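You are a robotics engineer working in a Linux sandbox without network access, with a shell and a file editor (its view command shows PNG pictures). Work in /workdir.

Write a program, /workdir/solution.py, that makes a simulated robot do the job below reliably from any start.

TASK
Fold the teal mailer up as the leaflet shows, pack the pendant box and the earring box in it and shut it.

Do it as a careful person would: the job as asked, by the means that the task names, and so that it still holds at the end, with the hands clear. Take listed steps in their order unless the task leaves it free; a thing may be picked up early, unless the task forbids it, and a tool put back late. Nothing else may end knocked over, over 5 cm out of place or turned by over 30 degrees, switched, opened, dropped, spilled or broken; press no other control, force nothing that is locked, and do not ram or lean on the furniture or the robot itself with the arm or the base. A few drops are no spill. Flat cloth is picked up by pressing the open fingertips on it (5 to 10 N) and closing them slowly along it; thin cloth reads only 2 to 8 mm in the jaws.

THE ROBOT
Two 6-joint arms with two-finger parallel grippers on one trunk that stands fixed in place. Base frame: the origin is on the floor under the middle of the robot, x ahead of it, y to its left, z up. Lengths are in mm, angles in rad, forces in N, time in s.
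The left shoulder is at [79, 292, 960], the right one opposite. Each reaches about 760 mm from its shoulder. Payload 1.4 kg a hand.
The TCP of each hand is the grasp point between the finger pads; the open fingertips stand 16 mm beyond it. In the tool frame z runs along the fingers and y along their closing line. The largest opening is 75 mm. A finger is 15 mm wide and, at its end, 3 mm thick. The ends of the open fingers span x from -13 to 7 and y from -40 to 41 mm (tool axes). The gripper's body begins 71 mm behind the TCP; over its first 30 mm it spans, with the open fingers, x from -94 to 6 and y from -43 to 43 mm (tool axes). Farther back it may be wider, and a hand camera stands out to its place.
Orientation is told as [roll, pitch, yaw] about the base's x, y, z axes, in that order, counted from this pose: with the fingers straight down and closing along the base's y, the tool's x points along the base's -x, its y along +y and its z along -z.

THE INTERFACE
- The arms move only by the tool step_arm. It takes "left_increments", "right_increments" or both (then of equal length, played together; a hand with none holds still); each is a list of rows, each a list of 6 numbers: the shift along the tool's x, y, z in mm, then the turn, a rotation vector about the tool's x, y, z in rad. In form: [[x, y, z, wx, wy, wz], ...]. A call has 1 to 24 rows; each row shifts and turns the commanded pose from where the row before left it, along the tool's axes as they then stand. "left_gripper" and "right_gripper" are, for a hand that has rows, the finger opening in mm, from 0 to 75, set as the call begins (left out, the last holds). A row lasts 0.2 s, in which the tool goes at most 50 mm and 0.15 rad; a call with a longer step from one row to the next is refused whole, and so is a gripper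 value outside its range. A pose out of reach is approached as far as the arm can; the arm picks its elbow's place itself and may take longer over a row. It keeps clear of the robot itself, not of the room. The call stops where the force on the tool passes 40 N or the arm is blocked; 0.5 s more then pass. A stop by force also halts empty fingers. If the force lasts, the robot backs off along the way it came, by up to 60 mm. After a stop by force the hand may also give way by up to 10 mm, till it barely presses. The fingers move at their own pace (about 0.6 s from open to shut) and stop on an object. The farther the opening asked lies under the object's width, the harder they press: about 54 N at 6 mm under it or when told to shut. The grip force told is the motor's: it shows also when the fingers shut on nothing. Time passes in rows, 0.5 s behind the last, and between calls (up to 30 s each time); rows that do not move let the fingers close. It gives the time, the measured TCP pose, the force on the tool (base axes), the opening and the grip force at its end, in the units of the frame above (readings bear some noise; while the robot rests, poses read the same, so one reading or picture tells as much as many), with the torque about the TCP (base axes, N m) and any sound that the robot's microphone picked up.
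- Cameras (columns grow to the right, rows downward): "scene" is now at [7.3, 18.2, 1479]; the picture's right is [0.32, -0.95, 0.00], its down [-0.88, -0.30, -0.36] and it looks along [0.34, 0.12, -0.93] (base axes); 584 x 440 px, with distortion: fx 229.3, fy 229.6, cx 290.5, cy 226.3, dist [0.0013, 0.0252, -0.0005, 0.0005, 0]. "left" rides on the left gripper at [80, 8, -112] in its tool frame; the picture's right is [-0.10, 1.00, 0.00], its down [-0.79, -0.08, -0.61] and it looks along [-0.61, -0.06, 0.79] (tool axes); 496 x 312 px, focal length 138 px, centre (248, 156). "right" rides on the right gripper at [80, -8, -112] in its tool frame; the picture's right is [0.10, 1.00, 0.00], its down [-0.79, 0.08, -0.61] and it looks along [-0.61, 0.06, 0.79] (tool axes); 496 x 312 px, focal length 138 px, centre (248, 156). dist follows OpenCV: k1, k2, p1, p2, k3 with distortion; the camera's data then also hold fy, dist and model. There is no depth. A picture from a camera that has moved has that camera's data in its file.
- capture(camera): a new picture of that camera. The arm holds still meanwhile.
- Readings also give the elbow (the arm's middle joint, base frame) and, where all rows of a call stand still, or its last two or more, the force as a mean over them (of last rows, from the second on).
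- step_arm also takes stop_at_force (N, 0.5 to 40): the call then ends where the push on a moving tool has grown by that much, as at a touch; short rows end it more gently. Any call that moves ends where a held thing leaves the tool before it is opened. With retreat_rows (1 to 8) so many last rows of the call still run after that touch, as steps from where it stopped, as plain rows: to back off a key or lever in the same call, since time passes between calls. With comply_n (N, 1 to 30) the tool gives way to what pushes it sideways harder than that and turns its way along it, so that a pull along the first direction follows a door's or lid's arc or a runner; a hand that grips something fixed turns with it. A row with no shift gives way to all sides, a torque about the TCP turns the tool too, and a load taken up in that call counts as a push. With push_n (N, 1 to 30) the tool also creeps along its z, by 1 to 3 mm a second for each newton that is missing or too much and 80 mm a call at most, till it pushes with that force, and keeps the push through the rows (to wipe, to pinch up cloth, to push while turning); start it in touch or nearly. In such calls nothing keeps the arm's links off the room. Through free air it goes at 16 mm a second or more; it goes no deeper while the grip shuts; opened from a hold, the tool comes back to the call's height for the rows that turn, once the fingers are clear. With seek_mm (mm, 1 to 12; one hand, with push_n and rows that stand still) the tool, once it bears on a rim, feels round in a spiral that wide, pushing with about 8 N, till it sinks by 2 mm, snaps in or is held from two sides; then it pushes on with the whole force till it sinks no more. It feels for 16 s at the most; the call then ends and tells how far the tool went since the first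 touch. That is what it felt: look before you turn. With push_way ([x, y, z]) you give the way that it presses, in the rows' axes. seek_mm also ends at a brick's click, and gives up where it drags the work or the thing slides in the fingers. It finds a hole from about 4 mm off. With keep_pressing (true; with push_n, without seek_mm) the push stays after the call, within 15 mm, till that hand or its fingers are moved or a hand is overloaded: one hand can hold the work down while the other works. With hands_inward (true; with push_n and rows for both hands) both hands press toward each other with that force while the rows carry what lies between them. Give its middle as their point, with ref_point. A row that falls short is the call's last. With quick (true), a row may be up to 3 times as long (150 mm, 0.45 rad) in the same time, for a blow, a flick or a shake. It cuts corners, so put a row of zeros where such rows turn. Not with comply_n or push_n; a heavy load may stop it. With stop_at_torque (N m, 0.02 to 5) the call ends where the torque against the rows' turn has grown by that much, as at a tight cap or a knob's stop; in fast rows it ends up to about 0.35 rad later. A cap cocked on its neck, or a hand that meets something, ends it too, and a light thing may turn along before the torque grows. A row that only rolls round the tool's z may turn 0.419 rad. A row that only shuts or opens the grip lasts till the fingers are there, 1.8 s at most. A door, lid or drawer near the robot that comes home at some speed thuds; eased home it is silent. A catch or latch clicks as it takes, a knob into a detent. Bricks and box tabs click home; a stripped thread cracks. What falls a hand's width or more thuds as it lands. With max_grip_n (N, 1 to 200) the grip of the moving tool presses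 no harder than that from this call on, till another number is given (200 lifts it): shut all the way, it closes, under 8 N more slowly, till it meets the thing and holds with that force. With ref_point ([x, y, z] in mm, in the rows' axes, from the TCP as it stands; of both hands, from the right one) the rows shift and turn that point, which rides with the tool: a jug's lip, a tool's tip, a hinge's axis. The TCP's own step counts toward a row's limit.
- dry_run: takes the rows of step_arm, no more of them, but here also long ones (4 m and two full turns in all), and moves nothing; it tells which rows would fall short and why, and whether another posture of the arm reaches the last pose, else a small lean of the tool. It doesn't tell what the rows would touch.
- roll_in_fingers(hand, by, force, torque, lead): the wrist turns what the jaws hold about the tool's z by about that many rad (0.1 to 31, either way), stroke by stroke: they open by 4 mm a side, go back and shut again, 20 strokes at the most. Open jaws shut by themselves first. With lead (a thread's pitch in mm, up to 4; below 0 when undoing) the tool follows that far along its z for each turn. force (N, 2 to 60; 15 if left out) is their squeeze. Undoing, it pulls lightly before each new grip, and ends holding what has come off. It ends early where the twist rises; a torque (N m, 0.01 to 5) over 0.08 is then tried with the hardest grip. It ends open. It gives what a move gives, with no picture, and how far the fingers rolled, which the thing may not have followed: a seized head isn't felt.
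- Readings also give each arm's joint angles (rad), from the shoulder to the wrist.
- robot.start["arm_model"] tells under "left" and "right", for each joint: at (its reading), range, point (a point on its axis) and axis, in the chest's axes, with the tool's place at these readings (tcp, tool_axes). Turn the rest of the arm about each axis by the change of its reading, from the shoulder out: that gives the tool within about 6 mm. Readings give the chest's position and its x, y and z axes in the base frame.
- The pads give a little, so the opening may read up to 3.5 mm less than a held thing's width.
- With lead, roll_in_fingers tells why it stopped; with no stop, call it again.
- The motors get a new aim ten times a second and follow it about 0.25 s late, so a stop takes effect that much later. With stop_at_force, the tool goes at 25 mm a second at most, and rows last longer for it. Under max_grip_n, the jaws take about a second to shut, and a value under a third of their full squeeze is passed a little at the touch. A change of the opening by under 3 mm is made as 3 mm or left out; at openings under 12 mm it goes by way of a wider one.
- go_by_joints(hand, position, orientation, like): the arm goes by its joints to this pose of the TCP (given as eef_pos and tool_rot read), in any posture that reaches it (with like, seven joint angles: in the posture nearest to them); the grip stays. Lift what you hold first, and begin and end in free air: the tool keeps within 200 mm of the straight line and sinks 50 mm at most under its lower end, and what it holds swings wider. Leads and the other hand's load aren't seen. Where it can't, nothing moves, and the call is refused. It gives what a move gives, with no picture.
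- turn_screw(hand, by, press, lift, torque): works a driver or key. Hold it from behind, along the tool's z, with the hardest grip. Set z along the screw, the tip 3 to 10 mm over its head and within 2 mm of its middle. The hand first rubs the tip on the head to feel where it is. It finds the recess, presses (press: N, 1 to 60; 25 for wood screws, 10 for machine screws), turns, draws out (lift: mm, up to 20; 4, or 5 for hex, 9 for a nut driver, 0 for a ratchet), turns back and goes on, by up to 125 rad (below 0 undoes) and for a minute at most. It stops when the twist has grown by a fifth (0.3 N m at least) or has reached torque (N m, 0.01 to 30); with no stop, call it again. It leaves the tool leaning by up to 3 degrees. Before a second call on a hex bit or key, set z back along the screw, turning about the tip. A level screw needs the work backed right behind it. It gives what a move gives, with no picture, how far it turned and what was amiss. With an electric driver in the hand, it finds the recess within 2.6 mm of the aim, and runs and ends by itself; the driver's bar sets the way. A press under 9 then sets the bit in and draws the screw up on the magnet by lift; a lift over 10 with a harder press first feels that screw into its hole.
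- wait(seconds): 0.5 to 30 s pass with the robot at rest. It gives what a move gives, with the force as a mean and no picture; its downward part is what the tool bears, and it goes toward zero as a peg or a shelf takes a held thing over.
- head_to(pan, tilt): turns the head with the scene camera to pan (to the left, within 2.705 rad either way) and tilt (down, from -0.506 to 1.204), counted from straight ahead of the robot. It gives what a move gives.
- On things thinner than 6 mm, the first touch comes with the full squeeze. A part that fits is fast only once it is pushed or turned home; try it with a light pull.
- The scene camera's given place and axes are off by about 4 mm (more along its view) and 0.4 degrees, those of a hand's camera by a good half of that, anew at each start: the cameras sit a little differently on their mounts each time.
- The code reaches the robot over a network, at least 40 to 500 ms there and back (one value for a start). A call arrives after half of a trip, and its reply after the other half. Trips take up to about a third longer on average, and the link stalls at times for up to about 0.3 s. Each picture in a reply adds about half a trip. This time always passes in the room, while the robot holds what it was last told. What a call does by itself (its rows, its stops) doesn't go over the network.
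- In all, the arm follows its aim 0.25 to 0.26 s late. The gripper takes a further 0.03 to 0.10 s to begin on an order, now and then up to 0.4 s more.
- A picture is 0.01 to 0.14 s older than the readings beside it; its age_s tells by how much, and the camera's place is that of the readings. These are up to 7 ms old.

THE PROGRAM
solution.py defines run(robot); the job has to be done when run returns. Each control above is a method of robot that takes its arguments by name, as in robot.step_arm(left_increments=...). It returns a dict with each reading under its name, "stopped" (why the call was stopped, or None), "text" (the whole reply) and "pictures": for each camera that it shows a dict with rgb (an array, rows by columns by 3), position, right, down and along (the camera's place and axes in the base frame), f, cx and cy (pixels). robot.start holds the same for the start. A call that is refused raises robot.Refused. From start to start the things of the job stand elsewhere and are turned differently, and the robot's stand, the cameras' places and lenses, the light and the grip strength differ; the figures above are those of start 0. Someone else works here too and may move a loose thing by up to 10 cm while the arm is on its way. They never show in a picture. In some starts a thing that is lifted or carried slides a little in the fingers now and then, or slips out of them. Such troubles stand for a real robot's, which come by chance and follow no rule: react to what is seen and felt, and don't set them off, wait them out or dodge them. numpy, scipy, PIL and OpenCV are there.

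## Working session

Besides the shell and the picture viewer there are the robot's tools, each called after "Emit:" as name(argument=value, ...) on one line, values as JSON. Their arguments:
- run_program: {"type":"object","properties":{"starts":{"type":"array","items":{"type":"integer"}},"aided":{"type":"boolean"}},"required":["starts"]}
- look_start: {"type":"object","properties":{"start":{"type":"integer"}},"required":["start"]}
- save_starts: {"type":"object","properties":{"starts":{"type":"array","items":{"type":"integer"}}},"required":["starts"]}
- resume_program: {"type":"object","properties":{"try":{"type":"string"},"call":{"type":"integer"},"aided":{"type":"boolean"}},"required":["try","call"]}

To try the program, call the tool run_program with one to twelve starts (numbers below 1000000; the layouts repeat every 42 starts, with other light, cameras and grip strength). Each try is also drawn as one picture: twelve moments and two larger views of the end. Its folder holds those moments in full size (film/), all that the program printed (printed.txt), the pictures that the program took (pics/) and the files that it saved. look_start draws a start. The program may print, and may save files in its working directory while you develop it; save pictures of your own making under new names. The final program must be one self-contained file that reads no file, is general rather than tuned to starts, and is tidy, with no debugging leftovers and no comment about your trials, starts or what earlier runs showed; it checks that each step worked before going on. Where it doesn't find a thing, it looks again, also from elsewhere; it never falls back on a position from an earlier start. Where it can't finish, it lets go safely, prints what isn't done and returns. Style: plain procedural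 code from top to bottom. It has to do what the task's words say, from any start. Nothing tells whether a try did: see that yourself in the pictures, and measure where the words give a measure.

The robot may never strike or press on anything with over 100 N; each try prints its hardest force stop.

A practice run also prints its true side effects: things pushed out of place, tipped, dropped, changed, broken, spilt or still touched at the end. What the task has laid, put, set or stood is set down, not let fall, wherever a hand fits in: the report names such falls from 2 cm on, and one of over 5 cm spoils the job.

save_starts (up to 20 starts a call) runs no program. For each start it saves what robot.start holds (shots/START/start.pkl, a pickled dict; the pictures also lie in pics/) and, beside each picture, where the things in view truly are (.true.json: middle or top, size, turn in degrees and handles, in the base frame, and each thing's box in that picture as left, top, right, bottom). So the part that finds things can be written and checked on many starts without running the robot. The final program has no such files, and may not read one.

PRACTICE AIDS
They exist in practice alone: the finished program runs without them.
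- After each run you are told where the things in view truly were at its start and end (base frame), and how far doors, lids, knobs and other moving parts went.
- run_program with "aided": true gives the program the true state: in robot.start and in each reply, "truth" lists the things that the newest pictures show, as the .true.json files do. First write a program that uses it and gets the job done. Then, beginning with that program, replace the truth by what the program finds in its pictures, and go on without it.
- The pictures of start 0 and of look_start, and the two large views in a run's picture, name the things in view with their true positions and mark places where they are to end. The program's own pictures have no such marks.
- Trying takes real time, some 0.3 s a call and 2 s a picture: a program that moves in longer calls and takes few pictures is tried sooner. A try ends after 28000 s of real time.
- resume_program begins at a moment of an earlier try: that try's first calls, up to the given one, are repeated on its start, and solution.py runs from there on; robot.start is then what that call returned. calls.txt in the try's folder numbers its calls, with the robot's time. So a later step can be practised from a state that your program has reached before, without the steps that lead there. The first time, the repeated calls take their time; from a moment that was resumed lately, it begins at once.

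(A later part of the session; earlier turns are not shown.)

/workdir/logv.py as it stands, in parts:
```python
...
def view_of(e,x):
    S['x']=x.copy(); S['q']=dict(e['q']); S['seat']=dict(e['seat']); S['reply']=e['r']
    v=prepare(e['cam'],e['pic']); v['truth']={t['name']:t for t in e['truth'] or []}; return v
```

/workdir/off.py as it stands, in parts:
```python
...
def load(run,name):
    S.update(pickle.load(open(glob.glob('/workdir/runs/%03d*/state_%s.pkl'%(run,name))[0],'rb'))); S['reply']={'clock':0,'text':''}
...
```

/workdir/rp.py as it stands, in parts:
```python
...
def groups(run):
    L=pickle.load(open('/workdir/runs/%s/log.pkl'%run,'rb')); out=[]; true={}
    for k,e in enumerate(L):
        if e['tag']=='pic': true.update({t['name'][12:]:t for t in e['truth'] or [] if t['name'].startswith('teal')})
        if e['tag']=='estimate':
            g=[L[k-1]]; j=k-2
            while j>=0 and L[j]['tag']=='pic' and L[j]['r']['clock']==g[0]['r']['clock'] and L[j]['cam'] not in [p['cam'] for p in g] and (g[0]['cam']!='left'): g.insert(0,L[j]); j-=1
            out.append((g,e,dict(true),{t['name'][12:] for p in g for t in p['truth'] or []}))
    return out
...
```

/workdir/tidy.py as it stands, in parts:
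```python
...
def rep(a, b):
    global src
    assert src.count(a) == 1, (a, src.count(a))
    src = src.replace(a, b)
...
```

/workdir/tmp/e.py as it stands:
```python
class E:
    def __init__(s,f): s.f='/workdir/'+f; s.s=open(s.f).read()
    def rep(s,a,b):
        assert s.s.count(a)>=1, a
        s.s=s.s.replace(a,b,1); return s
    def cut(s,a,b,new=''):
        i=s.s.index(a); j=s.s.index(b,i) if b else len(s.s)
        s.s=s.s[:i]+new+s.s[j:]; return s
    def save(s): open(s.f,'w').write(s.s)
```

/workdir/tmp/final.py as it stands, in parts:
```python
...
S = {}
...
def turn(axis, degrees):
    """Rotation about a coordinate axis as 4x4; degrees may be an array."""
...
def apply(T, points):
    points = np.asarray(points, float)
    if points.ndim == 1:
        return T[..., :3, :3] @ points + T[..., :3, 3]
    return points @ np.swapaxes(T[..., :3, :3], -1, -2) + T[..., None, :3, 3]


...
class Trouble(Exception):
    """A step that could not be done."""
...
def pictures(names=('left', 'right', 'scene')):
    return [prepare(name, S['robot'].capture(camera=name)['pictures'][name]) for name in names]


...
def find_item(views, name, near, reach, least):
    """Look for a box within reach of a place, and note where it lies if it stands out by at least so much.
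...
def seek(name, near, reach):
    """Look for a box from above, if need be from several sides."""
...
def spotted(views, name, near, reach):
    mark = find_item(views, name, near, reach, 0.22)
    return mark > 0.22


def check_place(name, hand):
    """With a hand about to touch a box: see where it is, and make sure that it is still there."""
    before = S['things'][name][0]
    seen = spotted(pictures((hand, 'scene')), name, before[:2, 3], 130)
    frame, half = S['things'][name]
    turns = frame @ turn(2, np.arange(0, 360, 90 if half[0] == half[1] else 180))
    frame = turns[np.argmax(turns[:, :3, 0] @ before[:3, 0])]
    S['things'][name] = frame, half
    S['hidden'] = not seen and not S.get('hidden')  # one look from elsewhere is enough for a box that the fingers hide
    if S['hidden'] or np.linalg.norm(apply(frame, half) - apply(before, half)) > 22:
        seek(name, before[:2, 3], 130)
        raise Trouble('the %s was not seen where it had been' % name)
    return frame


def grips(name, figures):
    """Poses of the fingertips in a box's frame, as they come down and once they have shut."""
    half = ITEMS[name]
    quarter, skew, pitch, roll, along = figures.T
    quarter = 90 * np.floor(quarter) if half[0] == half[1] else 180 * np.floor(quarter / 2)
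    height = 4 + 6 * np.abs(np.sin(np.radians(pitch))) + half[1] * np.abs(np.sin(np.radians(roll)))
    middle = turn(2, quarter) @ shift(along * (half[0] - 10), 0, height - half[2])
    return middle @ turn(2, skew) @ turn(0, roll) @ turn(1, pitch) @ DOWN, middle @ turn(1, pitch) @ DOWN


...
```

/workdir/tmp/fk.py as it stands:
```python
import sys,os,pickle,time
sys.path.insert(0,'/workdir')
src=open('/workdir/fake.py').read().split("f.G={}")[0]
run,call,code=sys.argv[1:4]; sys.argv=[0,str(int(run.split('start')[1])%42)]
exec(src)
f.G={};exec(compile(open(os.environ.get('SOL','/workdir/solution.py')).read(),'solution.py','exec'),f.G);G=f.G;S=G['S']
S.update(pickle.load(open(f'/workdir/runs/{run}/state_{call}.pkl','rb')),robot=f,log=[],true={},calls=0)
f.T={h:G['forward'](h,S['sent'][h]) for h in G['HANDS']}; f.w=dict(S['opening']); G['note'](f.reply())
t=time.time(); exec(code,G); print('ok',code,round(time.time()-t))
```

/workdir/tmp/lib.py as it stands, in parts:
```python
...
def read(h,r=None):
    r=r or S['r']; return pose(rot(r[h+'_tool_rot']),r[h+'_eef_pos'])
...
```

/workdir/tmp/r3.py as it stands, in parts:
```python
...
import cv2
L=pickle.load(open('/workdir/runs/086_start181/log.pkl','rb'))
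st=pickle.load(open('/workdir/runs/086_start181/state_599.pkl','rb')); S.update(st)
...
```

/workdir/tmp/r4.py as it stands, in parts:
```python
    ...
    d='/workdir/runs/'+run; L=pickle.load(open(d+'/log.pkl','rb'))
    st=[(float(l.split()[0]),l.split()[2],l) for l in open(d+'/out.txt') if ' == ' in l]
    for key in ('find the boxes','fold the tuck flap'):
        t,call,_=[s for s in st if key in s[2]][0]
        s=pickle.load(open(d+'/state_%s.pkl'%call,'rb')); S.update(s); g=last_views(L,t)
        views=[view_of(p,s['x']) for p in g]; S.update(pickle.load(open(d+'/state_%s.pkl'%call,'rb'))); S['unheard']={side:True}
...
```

```bash
cd /workdir/tmp && export OMP_NUM_THREADS=1 OPENBLAS_NUM_THREADS=1 && python3 - <<'E'
from e import E
E('pack.py').rep('''    mark = find_item(views, name, near, reach, 0.22)
''','''    """Whether a box is seen; a match farther off counts only if it is clearly better than one at the place itself."""
    mark = find_item(views, name, near, 25, 0.22)
    mark = max(mark, find_item(views, name, near, reach, mark + 0.08 if mark > 0.22 else 0.22))
''').save()
E
cd .. && python3 tidy.py tmp/final.py && grep " == " runs/086_start169/out.txt | awk '{printf "%s:%s_%s_%s ", $3,$4,$6,$7}'; cat > tmp/r5.py <<'E'
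import sys; sys.path.insert(0,'/workdir')
from rp import *
import re, pack
for run in sys.argv[1:]:
    d='/workdir/runs/086_start'+run; L=pickle.load(open(d+'/log.pkl','rb')); O=open(d+'/out.txt').read().split('\n'); n=0
    for i,l in enumerate(O):
        if ' == ' in l: call=l.split()[2]
        m=re.match(r' *([\d.]+) +spot (\w+ box)',l)
        if m and n<7:
            n+=1; t0=float(m[1]); name=m[2]
            st=pickle.load(open(d+'/state_%s.pkl'%call,'rb')); S.update(st)
            g=[e for e in L if e['tag']=='pic' and abs(e['r']['clock']-t0)<0.06][:2]
            views=[view_of(p,g[0]['x']) for p in g]; S['things']=dict(st['things'])
            truth=np.array(eval(l[l.rindex('(['):].split(']')[0][1:]+']')) if '([' in l else None
            if truth is None: continue
            pack.debug=lambda *a:None; out=[]
            for off in ((6,-5),(-50,60)):
                ok=pack.spotted(views,name,truth[:2]+off,130); out.append('%s %s'%(ok,(S['things'][name][0][:3,3]-truth).round().astype(int)))
            print(run,int(t0),name[:3],'log',(np.array(l.split('[')[1].split(']')[0].split(),float)-truth).round().astype(int),'|',' | '.join(out),flush=True)
E
(timeout 100 python3 tmp/r5.py 181 177 > tmp/a0.txt 2>&1 & timeout 100 python3 tmp/r5.py 206 169 > tmp/a1.txt 2>&1; wait); echo; cat tmp/a0.txt tmp/a1.txt
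```

```text
unused globals [] twice set()
unused imports set()
2390 lines; longest 185
0:find_mailer_and 27:slide_blank_within 61:slide_blank_within 61:fold_right_inner 78:fold_left_inner 97:fold_left_lid 115:fold_front_wall 132:fold_front_wall 161:fold_front_wall 195:fold_back_wall 222:fold_back_wall 258:flatten_left_lid 274:slide_tray_within 310:slide_tray_within 310:fold_left_back 335:fold_left_front 349:fold_left_front 366:fold_right_back 395:fold_right_front 405:fold_right_front 431:roll_left_wall 465:roll_left_wall 576:roll_right_wall 607:roll_right_wall 643:find_boxes_ 653:pack_boxes_ 670:pack_boxes_ 683:pack_boxes_ 695:pack_boxes_ 705:pack_boxes_ 716:pack_boxes_ 729:pack_boxes_ 752:fold_tuck_flap 791:fold_left_lid 806:fold_right_lid 829:shut_lid_ 870:shut_lid_ 896:shut_lid_ 901:take_hands_clear 
Traceback (most recent call last):
  File "/workdir/tmp/r5.py", line 18, in <module>
    ok=pack.spotted(views,name,truth[:2]+off,130); out.append('%s %s'%(ok,(S['things'][name][0][:3,3]-truth).round().astype(int)))
  File "/workdir/pack.py", line 30, in spotted
    debug('   spot', name, mark, S['things'][name][0][:3, 3], item_truth(name))
                                                              ^^^^^^^^^^
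NameError: name 'item_truth' is not defined
Traceback (most recent call last):
  File "/workdir/tmp/r5.py", line 18, in <module>
    ok=pack.spotted(views,name,truth[:2]+off,130); out.append('%s %s'%(ok,(S['things'][name][0][:3,3]-truth).round().astype(int)))
  File "/workdir/pack.py", line 30, in spotted
    debug('   spot', name, mark, S['things'][name][0][:3, 3], item_truth(name))
                                                              ^^^^^^^^^^
NameError: name 'item_truth' is not defined
```

```bash
cd /workdir && export OMP_NUM_THREADS=1 OPENBLAS_NUM_THREADS=1 && sed -i 's/pack.debug=lambda \*a:None;/pack.debug=pack.item_truth=lambda *a:None;/' tmp/r5.py && (timeout 100 python3 tmp/r5.py 181 177 > tmp/a0.txt 2>&1 & timeout 100 python3 tmp/r5.py 206 169 > tmp/a1.txt 2>&1; wait); cat tmp/a0.txt tmp/a1.txt; 
P="S.update(unheard={},fit=1.0,levered=0); G=globals(); G['look']=lambda *a,**k:None; G['pictures']=lambda *a:[]; G['find_board']=lambda *a:0; G['spotted']=lambda *a:True"
(SOL=tmp/final.py timeout 200 python3 -u tmp/fk.py 086_start169 465 "$P; roll_side('left'); print(S['latched'],S['unheard']); S['unheard']['left']=True; confirm('left'); print(S['latched'])" 2>&1 | tail -5 | cut -c1-200 > tmp/a0.txt; SOL=tmp/final.py timeout 200 python3 -u tmp/fk.py 086_start169 115 "$P; raise_front(); S['x'][SLOT['front wall']]=25; raise_front()" 2>&1 | tail -5 | cut -c1-200 >> tmp/a0.txt ) & (SOL=tmp/final.py timeout 200 python3 -u tmp/fk.py 086_start169 829 "$P; S['unheard']=dict(left=False,right=False); roll_sides(); shut_lid(); shut_lid(); shut_lid(); print(S.get('shut')); withdraw()" 2>&1 | tail -5 | cut -c1-200 > tmp/a1.txt; SOL=tmp/final.py timeout 200 python3 -u tmp/fk.py 086_start198 740 "$P; n='earring box'; check_place(n,'right'); G['spotted']=lambda v,n,p,r: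 r>130; stage('x',lambda:0,lambda:print(check_place(n,'right')[:3,3]),2,lambda:True)" 2>&1 | tail -5 | cut -c1-200 >> tmp/a1.txt); wait; cat tmp/a0.txt tmp/a1.txt
```

```text
181 984 pen log [ 9 -2  2] | True [ 8 -1  2] | True [ 9 -1  2]
181 992 ear log [ 6 -1  2] | True [ 6 -1  2] | True [ 7 -1  2]
181 999 pen log [ 86   3 -14] | True [14 -6  2] | True [14 -6  2]
181 1016 ear log [ 8 -7  1] | True [ 8 -7  1] | True [ 7 -7  2]
181 1047 ear log [ 1 -7  0] | True [ 2 -8 -2] | True [ 2 -7 -2]
181 1064 pen log [ 12   3 -11] | True [ 12   2 -10] | True [ 7 -3  2]
181 1082 pen log [110   7 -14] | True [112   7 -15] | True [ 50   0 -15]
177 1243 pen log [-6  2  2] | True [-6  2  2] | True [-6  2  2]
177 1246 ear log [-5  2  2] | True [-5  2  2] | True [-5  2  2]
177 1255 ear log [-2 -2  0] | True [-2 -2  0] | True [-2 -2  0]
177 1287 ear log [-1  2 -2] | True [-1  2 -2] | True [-1  2 -2]
177 1294 pen log [-5  2  0] | True [-6  3  2] | True [-6  3  1]
177 1327 pen log [-6  0  2] | True [-5  1  1] | True [-5  1  1]
177 1332 pen log [-6  2  1] | True [-6  2  1] | True [-7  3  2]
206 1584 pen log [-1 -5  2] | True [-1 -5  1] | True [-2 -5  2]
206 1593 ear log [ 0 -6  2] | True [ 0 -6  1] | True [ 0 -6  2]
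206 1599 ear log [-1 -6  1] | True [ 0 -6  0] | True [ 1 -4 -1]
206 1628 ear log [ 3 -3 -3] | True [ 3 -3 -3] | True [ 3 -3 -3]
206 1639 pen log [-3 -2  2] | True [ 0 -5  1] | True [ 4 -9  0]
206 1670 pen log [ 7 -3 -3] | True [ 6 -4 -2] | True [ 5 -4 -1]
169 1143 pen log [ 0 -1  2] | True [-1 -2  2] | True [ 0 -2  1]
169 1152 ear log [-1  0  2] | True [-1  0  2] | True [-1  0  2]
169 1159 ear log [ 1 -2  1] | True [ 3 -2 -1] | True [ 0 -2  1]
169 1180 ear log [ 9  4 -2] | True [10  4 -3] | True [10  4 -3]
169 1194 pen log [1 0 1] | True [ 2 -1  1] | True [1 1 2]
169 1211 pen log [1 0 2] | True [ 0 -1  2] | True [0 0 2]
169 1227 pen log [ 1 -2  1] | True [ 0 -2  2] | True [ 1 -3  1]
Traceback (most recent call last):
  File "/workdir/tmp/fk.py", line 6, in <module>
    f.G={};exec(compile(open(os.environ.get('SOL','/workdir/solution.py')).read(),'solution.py','exec'),f.G);G=f.G;S=G['S']
                        ~~~~^^^^^^^^^^^^^^^^^^^^^^^^^^^^^^^^^^^^^^^^^^^^^^
FileNotFoundError: [Errno 2] No such file or directory: 'tmp/final.py'
Traceback (most recent call last):
  File "/workdir/tmp/fk.py", line 6, in <module>
    f.G={};exec(compile(open(os.environ.get('SOL','/workdir/solution.py')).read(),'solution.py','exec'),f.G);G=f.G;S=G['S']
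                        ~~~~^^^^^^^^^^^^^^^^^^^^^^^^^^^^^^^^^^^^^^^^^^^^^^
FileNotFoundError: [Errno 2] No such file or directory: 'tmp/final.py'
Traceback (most recent call last):
  File "/workdir/tmp/fk.py", line 6, in <module>
    f.G={};exec(compile(open(os.environ.get('SOL','/workdir/solution.py')).read(),'solution.py','exec'),f.G);G=f.G;S=G['S']
                        ~~~~^^^^^^^^^^^^^^^^^^^^^^^^^^^^^^^^^^^^^^^^^^^^^^
FileNotFoundError: [Errno 2] No such file or directory: 'tmp/final.py'
Traceback (most recent call last):
  File "/workdir/tmp/fk.py", line 6, in <module>
    f.G={};exec(compile(open(os.environ.get('SOL','/workdir/solution.py')).read(),'solution.py','exec'),f.G);G=f.G;S=G['S']
                        ~~~~^^^^^^^^^^^^^^^^^^^^^^^^^^^^^^^^^^^^^^^^^^^^^^
FileNotFoundError: [Errno 2] No such file or directory: 'tmp/final.py'
```

```bash
cd /workdir/tmp && export OMP_NUM_THREADS=1 OPENBLAS_NUM_THREADS=1 && python3 - <<'E'
from e import E
E('pack.py').cut('''    """With a hand about to touch a box''','''def grips(''','''    """With a hand about to touch a box: see where it is, and make sure that it is still there.
    If the fingers have hidden it once already, and a look from above found it unmoved, that look holds."""
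    (before, half), unmoved = S['things'][name], S.pop('unmoved', None)
    seen = spotted(pictures((hand, 'scene')), name, before[:2, 3], 130)
    turns = S['things'][name][0] @ turn(2, np.arange(0, 360, 90 if half[0] == half[1] else 180))
    frame = turns[np.argmax(turns[:, :3, 0] @ before[:3, 0])]
    if not seen or np.linalg.norm(apply(frame, half) - apply(before, half)) > 22:
        if unmoved != name:
            seek(name, before[:2, 3], 130)
            S['unmoved'] = name if np.linalg.norm((S['things'][name][0] - before)[:2, 3]) < 15 else None
            raise Trouble('the %s was not seen where it had been' % name)
        frame = before
    S['things'][name] = frame, half
    return frame


''').save()
E
cd .. && python3 tidy.py tmp/final.py; export SOL=/workdir/tmp/final.py
P="S.update(unheard={},fit=1.0,levered=0); G=globals(); G['look']=lambda *a,**k:None; G['pictures']=lambda *a:[]; G['find_board']=lambda *a:0; G['spotted']=lambda *a:True"
(timeout 200 python3 -u tmp/fk.py 086_start169 465 "$P; roll_side('left'); print(S['latched'],S['unheard']); S['unheard']['left']=True; confirm('left'); print(S['latched'])" 2>&1 | tail -5 | cut -c1-200 > tmp/a0.txt; timeout 200 python3 -u tmp/fk.py 086_start169 115 "$P; raise_front(); S['x'][SLOT['front wall']]=25; raise_front()" 2>&1 | tail -5 | cut -c1-200 >> tmp/a0.txt; timeout 200 python3 -u tmp/fk.py 086_start169 752 "$P; S['unheard']=dict(left=False,right=False); work('left', tuck_job, LID_PLACE); work('left',lambda:wing_job('left'))" 2>&1 | tail -5 | cut -c1-200 >> tmp/a0.txt ) & (timeout 200 python3 -u tmp/fk.py 086_start169 829 "$P; S['unheard']=dict(left=False,right=False); roll_sides(); shut_lid(); shut_lid(); shut_lid(); print(S.get('shut')); withdraw()" 2>&1 | tail -5 | cut -c1-200 > tmp/a1.txt; timeout 200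 python3 -u tmp/fk.py 086_start198 750 "$P; n='earring box'; check_place(n,'right'); G['spotted']=lambda v,n,p,r: r>130; stage('x',lambda:0,lambda:print(check_place(n,'right')[:3,3]),2,lambda:True); G['spotted']=lambda *a:True; pack_step()" 2>&1 | tail -8 | cut -c1-200 >> tmp/a1.txt); wait; cat tmp/a0.txt tmp/a1.txt; ls runs/086_start198/state_7*
```

```text
unused globals [] twice set()
unused imports set()
2392 lines; longest 185
{'left'} {'left': False}
{'left'}
ok S.update(unheard={},fit=1.0,levered=0); G=globals(); G['look']=lambda *a,**k:None; G['pictures']=lambda *a:[]; G['find_board']=lambda *a:0; G['spotted']=lambda *a:True; roll_side('left'); print(S['
ok S.update(unheard={},fit=1.0,levered=0); G=globals(); G['look']=lambda *a,**k:None; G['pictures']=lambda *a:[]; G['find_board']=lambda *a:0; G['spotted']=lambda *a:True; raise_front(); S['x'][SLOT['
ok S.update(unheard={},fit=1.0,levered=0); G=globals(); G['look']=lambda *a,**k:None; G['pictures']=lambda *a:[]; G['find_board']=lambda *a:0; G['spotted']=lambda *a:True; S['unheard']=dict(left=False
True
ok S.update(unheard={},fit=1.0,levered=0); G=globals(); G['look']=lambda *a,**k:None; G['pictures']=lambda *a:[]; G['find_board']=lambda *a:0; G['spotted']=lambda *a:True; S['unheard']=dict(left=False
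Traceback (most recent call last):
  File "/workdir/tmp/fk.py", line 7, in <module>
    S.update(pickle.load(open(f'/workdir/runs/{run}/state_{call}.pkl','rb')),robot=f,log=[],true={},calls=0)
                         ~~~~^^^^^^^^^^^^^^^^^^^^^^^^^^^^^^^^^^^^^^^^^^^^^^
FileNotFoundError: [Errno 2] No such file or directory: '/workdir/runs/086_start198/state_750.pkl'
runs/086_start198/state_740.pkl
runs/086_start198/state_749.pkl
runs/086_start198/state_772.pkl
runs/086_start198/state_792.pkl
```

```bash
cd /workdir && export OMP_NUM_THREADS=1 OPENBLAS_NUM_THREADS=1 && python3 tidy.py solution.py && wc solution.py && for f in kin model motion vision things ops pack main; do cp $f.py old/${f}_087.py; done; ls runs/086_start198 | head -30; cat tmp/fk.py | head -60
```

```text
unused globals [] twice set()
unused imports set()
2392 lines; longest 185
  2391  15769 116167 solution.py
calls.txt
film
film.png
log.pkl
out.txt
pics
printed.txt
solution.py
state_0.pkl
state_106.pkl
state_124.pkl
state_142.pkl
state_160.pkl
state_231.pkl
state_260.pkl
state_27.pkl
state_295.pkl
state_356.pkl
state_393.pkl
state_420.pkl
state_448.pkl
state_476.pkl
state_538.pkl
state_572.pkl
state_657.pkl
state_67.pkl
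state_687.pkl
state_740.pkl
state_749.pkl
state_772.pkl
import sys,os,pickle,time
sys.path.insert(0,'/workdir')
src=open('/workdir/fake.py').read().split("f.G={}")[0]
run,call,code=sys.argv[1:4]; sys.argv=[0,str(int(run.split('start')[1])%42)]
exec(src)
f.G={};exec(compile(open(os.environ.get('SOL','/workdir/solution.py')).read(),'solution.py','exec'),f.G);G=f.G;S=G['S']
S.update(pickle.load(open(f'/workdir/runs/{run}/state_{call}.pkl','rb')),robot=f,log=[],true={},calls=0)
f.T={h:G['forward'](h,S['sent'][h]) for h in G['HANDS']}; f.w=dict(S['opening']); G['note'](f.reply())
t=time.time(); exec(code,G); print('ok',code,round(time.time()-t))
```

```bash
cd /workdir && cat main.py
```

```text
from pack import *


# ---------------------------------------------------------------- the job

# Where both hands get at the flat blank, at the tray and at its lid.
FLAT_PLACE, TRAY_PLACE, LID_PLACE = (395, 45, -69), (420, 45, -78), (435, 50, -79)


class Unfinished(Exception):
    """A part of the job that could not be done."""


def begin(robot):
    S.clear()
    S.update(robot=robot, x=np.r_[380, 70, -45, np.zeros(SIZE - 3)], P=np.diag(DOUBT ** 2), edge=np.array([1.0, 0, 0]),
             things={}, load={}, carried={}, hold={}, lost=set(), seat={}, latched=set(), unheard={}, levered=0)
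    note(robot.start)
    S['aim'], S['sent'] = dict(S['q']), dict(S['q'])
    S['trail'], S['bias'] = ({hand: np.zeros(6) for hand in HANDS} for _ in range(2))
    S['goal'] = {hand: (where(hand), np.zeros(6)) for hand in HANDS}
    S['opening'] = {hand: 75.0 for hand in HANDS}


def survey():
    """Find the flat blank and what stands round it, and learn where the hands and their cameras truly are."""
    views, S['things'] = [], {}
    for yaw, y in ((-40, 280), (30, 280), (0, 200), (-70, 330)):
        for hand in HANDS:
            travel(hand, pose(stance(yaw * SIDE[hand]), [320, y * SIDE[hand], 1040]), 75)
        views += pictures()
        if len(views) > 3:
            S['x'] = locate(views, np.r_[380, 70, -45, np.zeros(SIZE - 3)], np.array([260, 300, 180]))
            S['x'] = fit(views, S['x'], S['P'] + np.diag(WANDER ** 2))[0]
            if find_room(views):
                break
    seen = {hand: [] for hand in HANDS}
    for k, spot in enumerate((60, 0, 90)):
        for hand in HANDS:
            seen[hand].append(overlook(hand, apply(mailer(), [-SIDE[hand] * spot, 30 * SIDE[hand], 0]), 170 - 35 * k, seen[hand]))
        close = pictures()
        for view in close[:2] if k == 0 else ():
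            part, S['x'][part], S['P'][np.ix_(part, part)] = seat_camera(view)
        estimate(close)
        report(())
    S['x'][PLAY] = 0
    find_room(views)
    S['surveyed'] = S['fit'] > 0.5 and all(name in S['things'] for name in ITEMS)


def free_place(target):
    """The place nearest to target at which the mailer lies on the table, clear of other things."""
    def judge(figures):
        shapes = shape(dict(zip(('x', 'y', 'yaw'), figures.T)))
        pins = inland(apply(mailer(figures), [(125, 0, 0), (-125, 0, 0), (0, -30, 0)])).min(1)
        ends = apply(mailer(figures), [(-265, 0, 8), (265, 0, 8)])
        scoops = np.min([box_distance(ends, *thing) for thing in S['things'].values()], (0, 2)) + 99 * (angle('back wall') < 60)
        free = np.minimum(card_room(shapes), 14) + np.minimum(pins - 40, 0) + 0.5 * np.minimum(scoops - 30, 0)
        return free - 0.2 * np.linalg.norm((figures - target) * [1.3, 1, 5], axis=1)

    return search(np.subtract(target, (70, 90, 15)), np.add(target, (70, 90, 15)), judge, 300, 5, target)[0]


def bring_to(target):
    """Slide the mailer to a good place for the work to come. Tells whether there is no more to be done."""
    place = free_place(target)
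    return np.linalg.norm((S['x'][:3] - place) * [1, 0.6, 3]) < 25 or not slide(place)


def relocate(judge, target):
    """Slide the mailer to a place round target at which judge gives a clearly better mark. Tells whether there was one."""
    here, mark, best = S['x'][:3].copy(), judge() + 4, None
    for offset in ((0, 0, 0), (0, 0, 12), (-25, 0, 0), (25, 0, 0), (0, 35, 0), (0, -35, 0), (0, 0, -10), (-20, 20, 20)):
        if mark < 4:
            S['x'][:3] = place = free_place(np.add(target, offset))
            there = judge()
            if there > mark and np.linalg.norm((place - here) * [1, 1, 3]) > 15:
                mark, best = there, place
    S['x'][:3] = here
    return best is not None and slide(best)


def work(hand, make_job, place=TRAY_PLACE):
    """Do a fold; where the hands cannot get at it, slide the mailer to a better place first."""
    if not fold(hand, make_job, 0):
        relocate(lambda: ease(hand, make_job()), place)
        if not fold(hand, make_job, 12):
            raise Trouble('the hands cannot get at the ' + make_job()['panel'])


def lift(name, place=FLAT_PLACE):
    def plan():
        return max((plan_lever(hand, name) for hand in HANDS), key=lambda plan: plan[0])

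    mark, hand, figures = plan()
    debug('plan lever', name, mark)
    if mark < 4 and relocate(lambda: plan()[0] - 4, place):
        mark, hand, figures = plan()
    if mark < -12:
        raise Trouble('no hand can get at the ' + name)
    lever(name, hand, figures)


def raise_front():
    if angle('front wall') < max(21 - 1.5 * S['levered'], 13):
        S['levered'] += 1
        lift('front wall')
    else:
        work('right', front_job, FLAT_PLACE)


def raise_back():
    if angle('back wall') > 30:
        work('left', back_job, FLAT_PLACE)
    elif angle('left lid wing') < 12 and angle('back wall') < 12:
        lift('left lid wing')
    else:
        work('left', scoop_job, FLAT_PLACE)


def flatten(side):
    """A lid wing that stands forward would catch the side wall as it is rolled."""
    S['working'] = [side + ' lid wing']
    stage('flatten the %s lid wing' % side, lambda: angle(side + ' lid wing') < 7, lambda: work(side, lambda: flatten_job(side), FLAT_PLACE), 3, lambda: True)


def fold_ears(side, least):
    def fold_ear(name):
        wall = BLANK[name][0]
        work(side, lambda: upright_job(wall, side) if angle(wall) < 58 else ear_job(name))

    for name in (side + ' back ear', side + ' front ear'):
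        set_crease(name, least, lambda: fold_ear(name), 6, 66)


def ears_in(side):
    """Look from above whether both ears of this side stand clear of its wall."""
    ears = [side + ' back ear', side + ' front ear']
    overlook(side, apply(mailer(), [-105 * SIDE[side], 0, 30]), 125)
    look(*ears)
    return min(map(angle, ears)) >= 66


def roll_side(side):
    """Roll a side wall over the ears; first set right what has sprung back or been knocked."""
    flatten(side)
    if angle(side + ' outer wall') > 36:
        for wall in ('back wall', 'front wall'):
            for most in (88, 93):  # a wall that leans in pinches the inner wall, one that leans out raises its ear
                if angle(wall) < 85 and not rolled(other(side)):
                    work(side, lambda: upright_job(wall, side, most))
        work(side, lambda: bite_job(side))
    elif angle(side + ' outer wall') < 12 and raised(side + ' inner wall') < 9:
        lift(side + ' inner wall', TRAY_PLACE)
    elif ears_in(side):
        work(side, lambda: side_job(side))
    else:
        fold_ears(side, 70)


def fold_flaps(tuck, wings):
    set_crease('tuck flap', tuck, lambda: work('left', tuck_job, LID_PLACE), 4, 38)
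    for side in HANDS:
        set_crease(side + ' lid wing', wings, lambda: work(side, lambda: wing_job(side), LID_PLACE), 5, 70)


def shut_lid():
    if angle('lid') > 85 and S.get('pressed'):
        for hand in HANDS:
            overlook(hand, apply(mailer(), [-40 * SIDE[hand], 0, 65]), 150)
        look('lid', otherwise=SPRUNG)
        S['shut'] = angle('lid') > 85
    elif angle('lid') > 80 or angle('lid') > 55 and angle('tuck flap') > 88:
        S['pressed'] = True
        work('left', home_job)
    elif angle('lid') > 25:
        work('left', tuck_job, LID_PLACE)
    else:
        fold_flaps(42, 72)
        work('right', shut_job, LID_PLACE)


def back_off(hand):
    """Take a hand off whatever it touches, wherever it has stopped."""
    S['hold'].pop(hand, None)
    T, width = where(hand), S['reply'][hand + '_width']
    if hand not in S['load'] and S['reply'][hand + '_grasp_force'] > 4 and width > 1.5:
        move(hand, T, grip=min(width + 16, 75), max_grip_n=200, rest=1)
    if np.linalg.norm((T - home(hand))[:3, 3]) > 25:
        goal = shift(0, 0, 45) @ T if hand in S['load'] else shift(0, 0, 15) @ T @ shift(0, 0, -35)
        crowded = arm_gap(hand, joints_for(hand, goal), S['q'][other(hand)]) < 5
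        try:
            move(hand, shift(0, 45 * SIDE[hand] * crowded) @ goal, speed=30 if crowded else 12)
        except Trouble:
            S['lost'].add(hand)


def recover():
    """After a mishap, take the hands off and see anew how things stand."""
    lost = [name for name, (hand, _) in S['carried'].items() if abs(S['reply'][hand + '_width'] - 2 * ITEMS[name][1] - 1) > 7]
    for name in lost:
        release(name)
    for hand in sorted(HANDS, key=lambda hand: hand in S['hold']):
        back_off(hand)
    look()
    for hand in HANDS:
        if hand not in S['load']:
            overlook(hand, apply(mailer(), [-60 * SIDE[hand], 30, 40]), 170)
    look(*S['working'])
    for name in lost:
        seek(name, S['things'][name][0][:2, 3], 150)


def stage(what, done, step, tries, enough=None):
    """Repeat a step till it has done its work."""
    for _ in range(tries):
        if done():
            return
        try:
            if S.pop('upset', False):
                recover()
            if not done():
                step()
        except (Trouble, S['robot'].Refused, ValueError) as trouble:
            print('While trying to %s: %s.' % (what, trouble))
            S['upset'] = True
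    if not (enough or done)():
        raise Unfinished(what)


def set_crease(name, least, step, tries=4, enough=None):
    S['working'] = [name]
    stage('fold the ' + name, lambda: raised(name) >= least, step, tries, lambda: raised(name) >= (enough or least))


def roll_sides():
    for side in HANDS:
        confirm(side)
        S['working'] = family(side + ' outer wall')
        stage('roll the %s wall' % side, lambda: rolled(side), lambda: roll_side(side), 10)


def fold_tray():
    S['working'] = []
    stage('slide the blank within reach', lambda: S.get('placed'), lambda: S.update(placed=bring_to(FLAT_PLACE)), 3, lambda: True)
    for name in ('right inner wall', 'left inner wall', 'left lid wing'):
        set_crease(name, 13, lambda: lift(name), 8, 10)
    for wall, step in (('front wall', raise_front), ('back wall', raise_back)):
        set_crease(wall, 72, step, 14)
        set_crease(wall, 87, step, 2, 72)
    set_crease('front wall', 62, raise_front)
    flatten('left')
    stage('slide the tray within reach', lambda: S.get('turned'), lambda: S.update(turned=bring_to(TRAY_PLACE)), 3, lambda: True)
    for side in HANDS:
        fold_ears(side, 76)
    roll_sides()
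    roll_sides()


def pack_boxes():
    def find_both():
        park('left')
        for name in ITEMS:
            seek(name, S['things'][name][0][:2, 3], 70)
        S['found'] = True

    S['working'] = []
    stage('find the boxes', lambda: S.get('found'), find_both, 3)
    stage('pack the boxes', lambda: not S['carried'] and all(map(in_tray, ITEMS)), pack_step, 20)
    for name in ITEMS:
        S['things'].pop(name, None)


def shut_mailer():
    roll_sides()
    fold_flaps(46, 80)
    S['working'] = ['lid', 'tuck flap']
    stage('shut the lid', lambda: S.get('shut'), shut_lid, 10)


def withdraw():
    for name in list(S['carried']):
        put(name)
    for hand in HANDS:
        park(hand)
    S['withdrawn'] = True


def run(robot):
    begin(robot)
    try:
        S['working'] = []
        stage('find the mailer and the boxes', lambda: S.get('surveyed'), survey, 3)
        fold_tray()
        pack_boxes()
        shut_mailer()
        print('The mailer is folded, packed and shut.')
    except Unfinished as what:
        print('Not done: could not %s, nor go on to the steps after it.' % what)
    stage('take the hands clear', lambda: S.get('withdrawn'), withdraw, 4, lambda: True)
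```

```bash
cd /workdir && export OMP_NUM_THREADS=1 OPENBLAS_NUM_THREADS=1 && grep -n "def check_place" -A32 solution.py; grep -n "def pack_step" -A45 solution.py
```

```text
1908:def check_place(name, hand):
1909-    """With a hand about to touch a box: see where it is, and make sure that it is still there.
1910-    If the fingers have hidden it once already, and a look from above found it unmoved, that look holds."""
1911-    (before, half), unmoved = S['things'][name], S.pop('unmoved', None)
1912-    seen = spotted(pictures((hand, 'scene')), name, before[:2, 3], 130)
1913-    turns = S['things'][name][0] @ turn(2, np.arange(0, 360, 90 if half[0] == half[1] else 180))
1914-    frame = turns[np.argmax(turns[:, :3, 0] @ before[:3, 0])]
1915-    if not seen or np.linalg.norm(apply(frame, half) - apply(before, half)) > 22:
1916-        if unmoved != name:
1917-            seek(name, before[:2, 3], 130)
1918-            S['unmoved'] = name if np.linalg.norm((S['things'][name][0] - before)[:2, 3]) < 15 else None
1919-            raise Trouble('the %s was not seen where it had been' % name)
1920-        frame = before
1921-    S['things'][name] = frame, half
1922-    return frame
1923-
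1924-
1925-def grips(name, figures):
1926-    """Poses of the fingertips in a box's frame, as they come down and once they have shut."""
1927-    half = ITEMS[name]
1928-    quarter, skew, pitch, roll, along = figures.T
1929-    quarter = 90 * np.floor(quarter) if half[0] == half[1] else 180 * np.floor(quarter / 2)
1930-    height = 4 + 6 * np.abs(np.sin(np.radians(pitch))) + half[1] * np.abs(np.sin(np.radians(roll)))
1931-    middle = turn(2, quarter) @ shift(along * (half[0] - 10), 0, height - half[2])
1932-    return middle @ turn(2, skew) @ turn(0, roll) @ turn(1, pitch) @ DOWN, middle @ turn(1, pitch) @ DOWN
1933-
1934-
1935-def reaching(T):
1936-    return np.stack([shift(0, 0, 24) @ T @ shift(0, 0, -30), T], -3)
1937-
1938-
1939-def plan_grip(hand, name):
1940-    def judge(figures):
2080:def pack_step():
2081-    """Bring one more box a step nearer to the tray."""
2082-    for name in S['carried']:
2083-        return put(name)
2084-    left = [name for name in ITEMS if not in_tray(name)]
2085-    (mark, hand, figures), name = max(((plan_grip(hand, name), name) for name in left for hand in HANDS), key=lambda plan: plan[0][0])
2086-    if mark < 0:
2087-        drawn, *way = max((plan_drag(name, quarter) for name in left for quarter in (0, 90, 180, 270)), key=lambda plan: plan[0])
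2088-        if drawn > max(mark + 4, -80):
2089-            return drag(*way)
2090-    if mark < -35:
2091-        seek(name, S['things'][name][0][:2, 3], 130)
2092-        raise Trouble('no hand can grip the ' + name)
2093-    pick(name, hand, figures)
2094-    put(name)
2095-
2096-
2097-# ---------------------------------------------------------------- the job
2098-
2099-# Where both hands get at the flat blank, at the tray and at its lid.
2100-FLAT_PLACE, TRAY_PLACE, LID_PLACE = (395, 45, -69), (420, 45, -78), (435, 50, -79)
2101-
2102-
2103-class Unfinished(Exception):
2104-    """A part of the job that could not be done."""
2105-
2106-
2107-def begin(robot):
2108-    S.clear()
2109-    S.update(robot=robot, x=np.r_[380, 70, -45, np.zeros(SIZE - 3)], P=np.diag(DOUBT ** 2), edge=np.array([1.0, 0, 0]),
2110-             things={}, load={}, carried={}, hold={}, lost=set(), seat={}, latched=set(), unheard={}, levered=0)
2111-    note(robot.start)
2112-    S['aim'], S['sent'] = dict(S['q']), dict(S['q'])
2113-    S['trail'], S['bias'] = ({hand: np.zeros(6) for hand in HANDS} for _ in range(2))
2114-    S['goal'] = {hand: (where(hand), np.zeros(6)) for hand in HANDS}
2115-    S['opening'] = {hand: 75.0 for hand in HANDS}
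2116-
2117-
2118-def survey():
2119-    """Find the flat blank and what stands round it, and learn where the hands and their cameras truly are."""
2120-    views, S['things'] = [], {}
2121-    for yaw, y in ((-40, 280), (30, 280), (0, 200), (-70, 330)):
2122-        for hand in HANDS:
2123-            travel(hand, pose(stance(yaw * SIDE[hand]), [320, y * SIDE[hand], 1040]), 75)
2124-        views += pictures()
2125-        if len(views) > 3:
```

```bash
cd /workdir && export OMP_NUM_THREADS=1 OPENBLAS_NUM_THREADS=1 && cat runs/086_start198/out.txt | grep -n "call\b\|pack\|find" | tail -12; timeout 100 python3 -u tmp/fk.py 086_start198 538 "
S.update(unheard={},fit=1.0,levered=0); G=globals(); G['look']=lambda *a,**k:None; G['pictures']=lambda *a:[]; G['find_board']=lambda *a:0; G['spotted']=lambda *a:True
print(S['things'].keys())
n=[k for k in ITEMS if k in S['things']][0]
print(check_place(n,'right')[:3,3])
G['spotted']=lambda *a:False
G['seek']=lambda *a:None
try: check_place(n,'right')
except Trouble as t: print(t, S['unmoved'])
print(check_place(n,'right')[:3,3])
G['spotted']=lambda *a:True
try: pack_step()
except Trouble as t: print('T',t)
" 2>&1 | tail -12
```

```text
1:   0.0 == 0 find the mailer and the boxes
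243:1360.5 == 740 find the boxes
246:1377.2 == 749 pack the boxes
254:1416.8 == 772 pack the boxes
330:The mailer is folded, packed and shut.
print(S['things'].keys())
n=[k for k in ITEMS if k in S['things']][0]
print(check_place(n,'right')[:3,3])
G['spotted']=lambda *a:False
G['seek']=lambda *a:None
try: check_place(n,'right')
except Trouble as t: print(t, S['unmoved'])
print(check_place(n,'right')[:3,3])
G['spotted']=lambda *a:True
try: pack_step()
except Trouble as t: print('T',t)
 3
```

```bash
cd /workdir && export OMP_NUM_THREADS=1 OPENBLAS_NUM_THREADS=1 && timeout 100 python3 -u tmp/fk.py 086_start198 749 "
S.update(unheard={},fit=1.0,levered=0); G=globals(); G['look']=lambda *a,**k:None; G['pictures']=lambda *a:[]; G['find_board']=lambda *a:0; G['spotted']=lambda *a:True
print(S['things'].keys())
n=[k for k in ITEMS if k in S['things']][0]
print(check_place(n,'right')[:3,3])
G['spotted']=lambda *a:False
G['seek']=lambda *a:None
try: check_place(n,'right')
except Trouble as t: print(t, S['unmoved'])
print(check_place(n,'right')[:3,3])
G['spotted']=lambda *a:True
try: pack_step()
except Trouble as t: print('T',t)
" 2>&1 | grep -v "^print\|^G\[\|^try\|^except\|^n=\|^S.update" | tail -12; grep -c "debug" solution.py; grep -n "open(\|pickle\|truth" solution.py
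```

```text
dict_keys(['wall', 'leaflet', 'board', 'pendant box', 'earring box'])
[482.98349583 -72.92144604 763.85227906]
the pendant box was not seen where it had been pendant box
[482.98349583 -72.92144604 763.85227906]
ok 
 5
0
```

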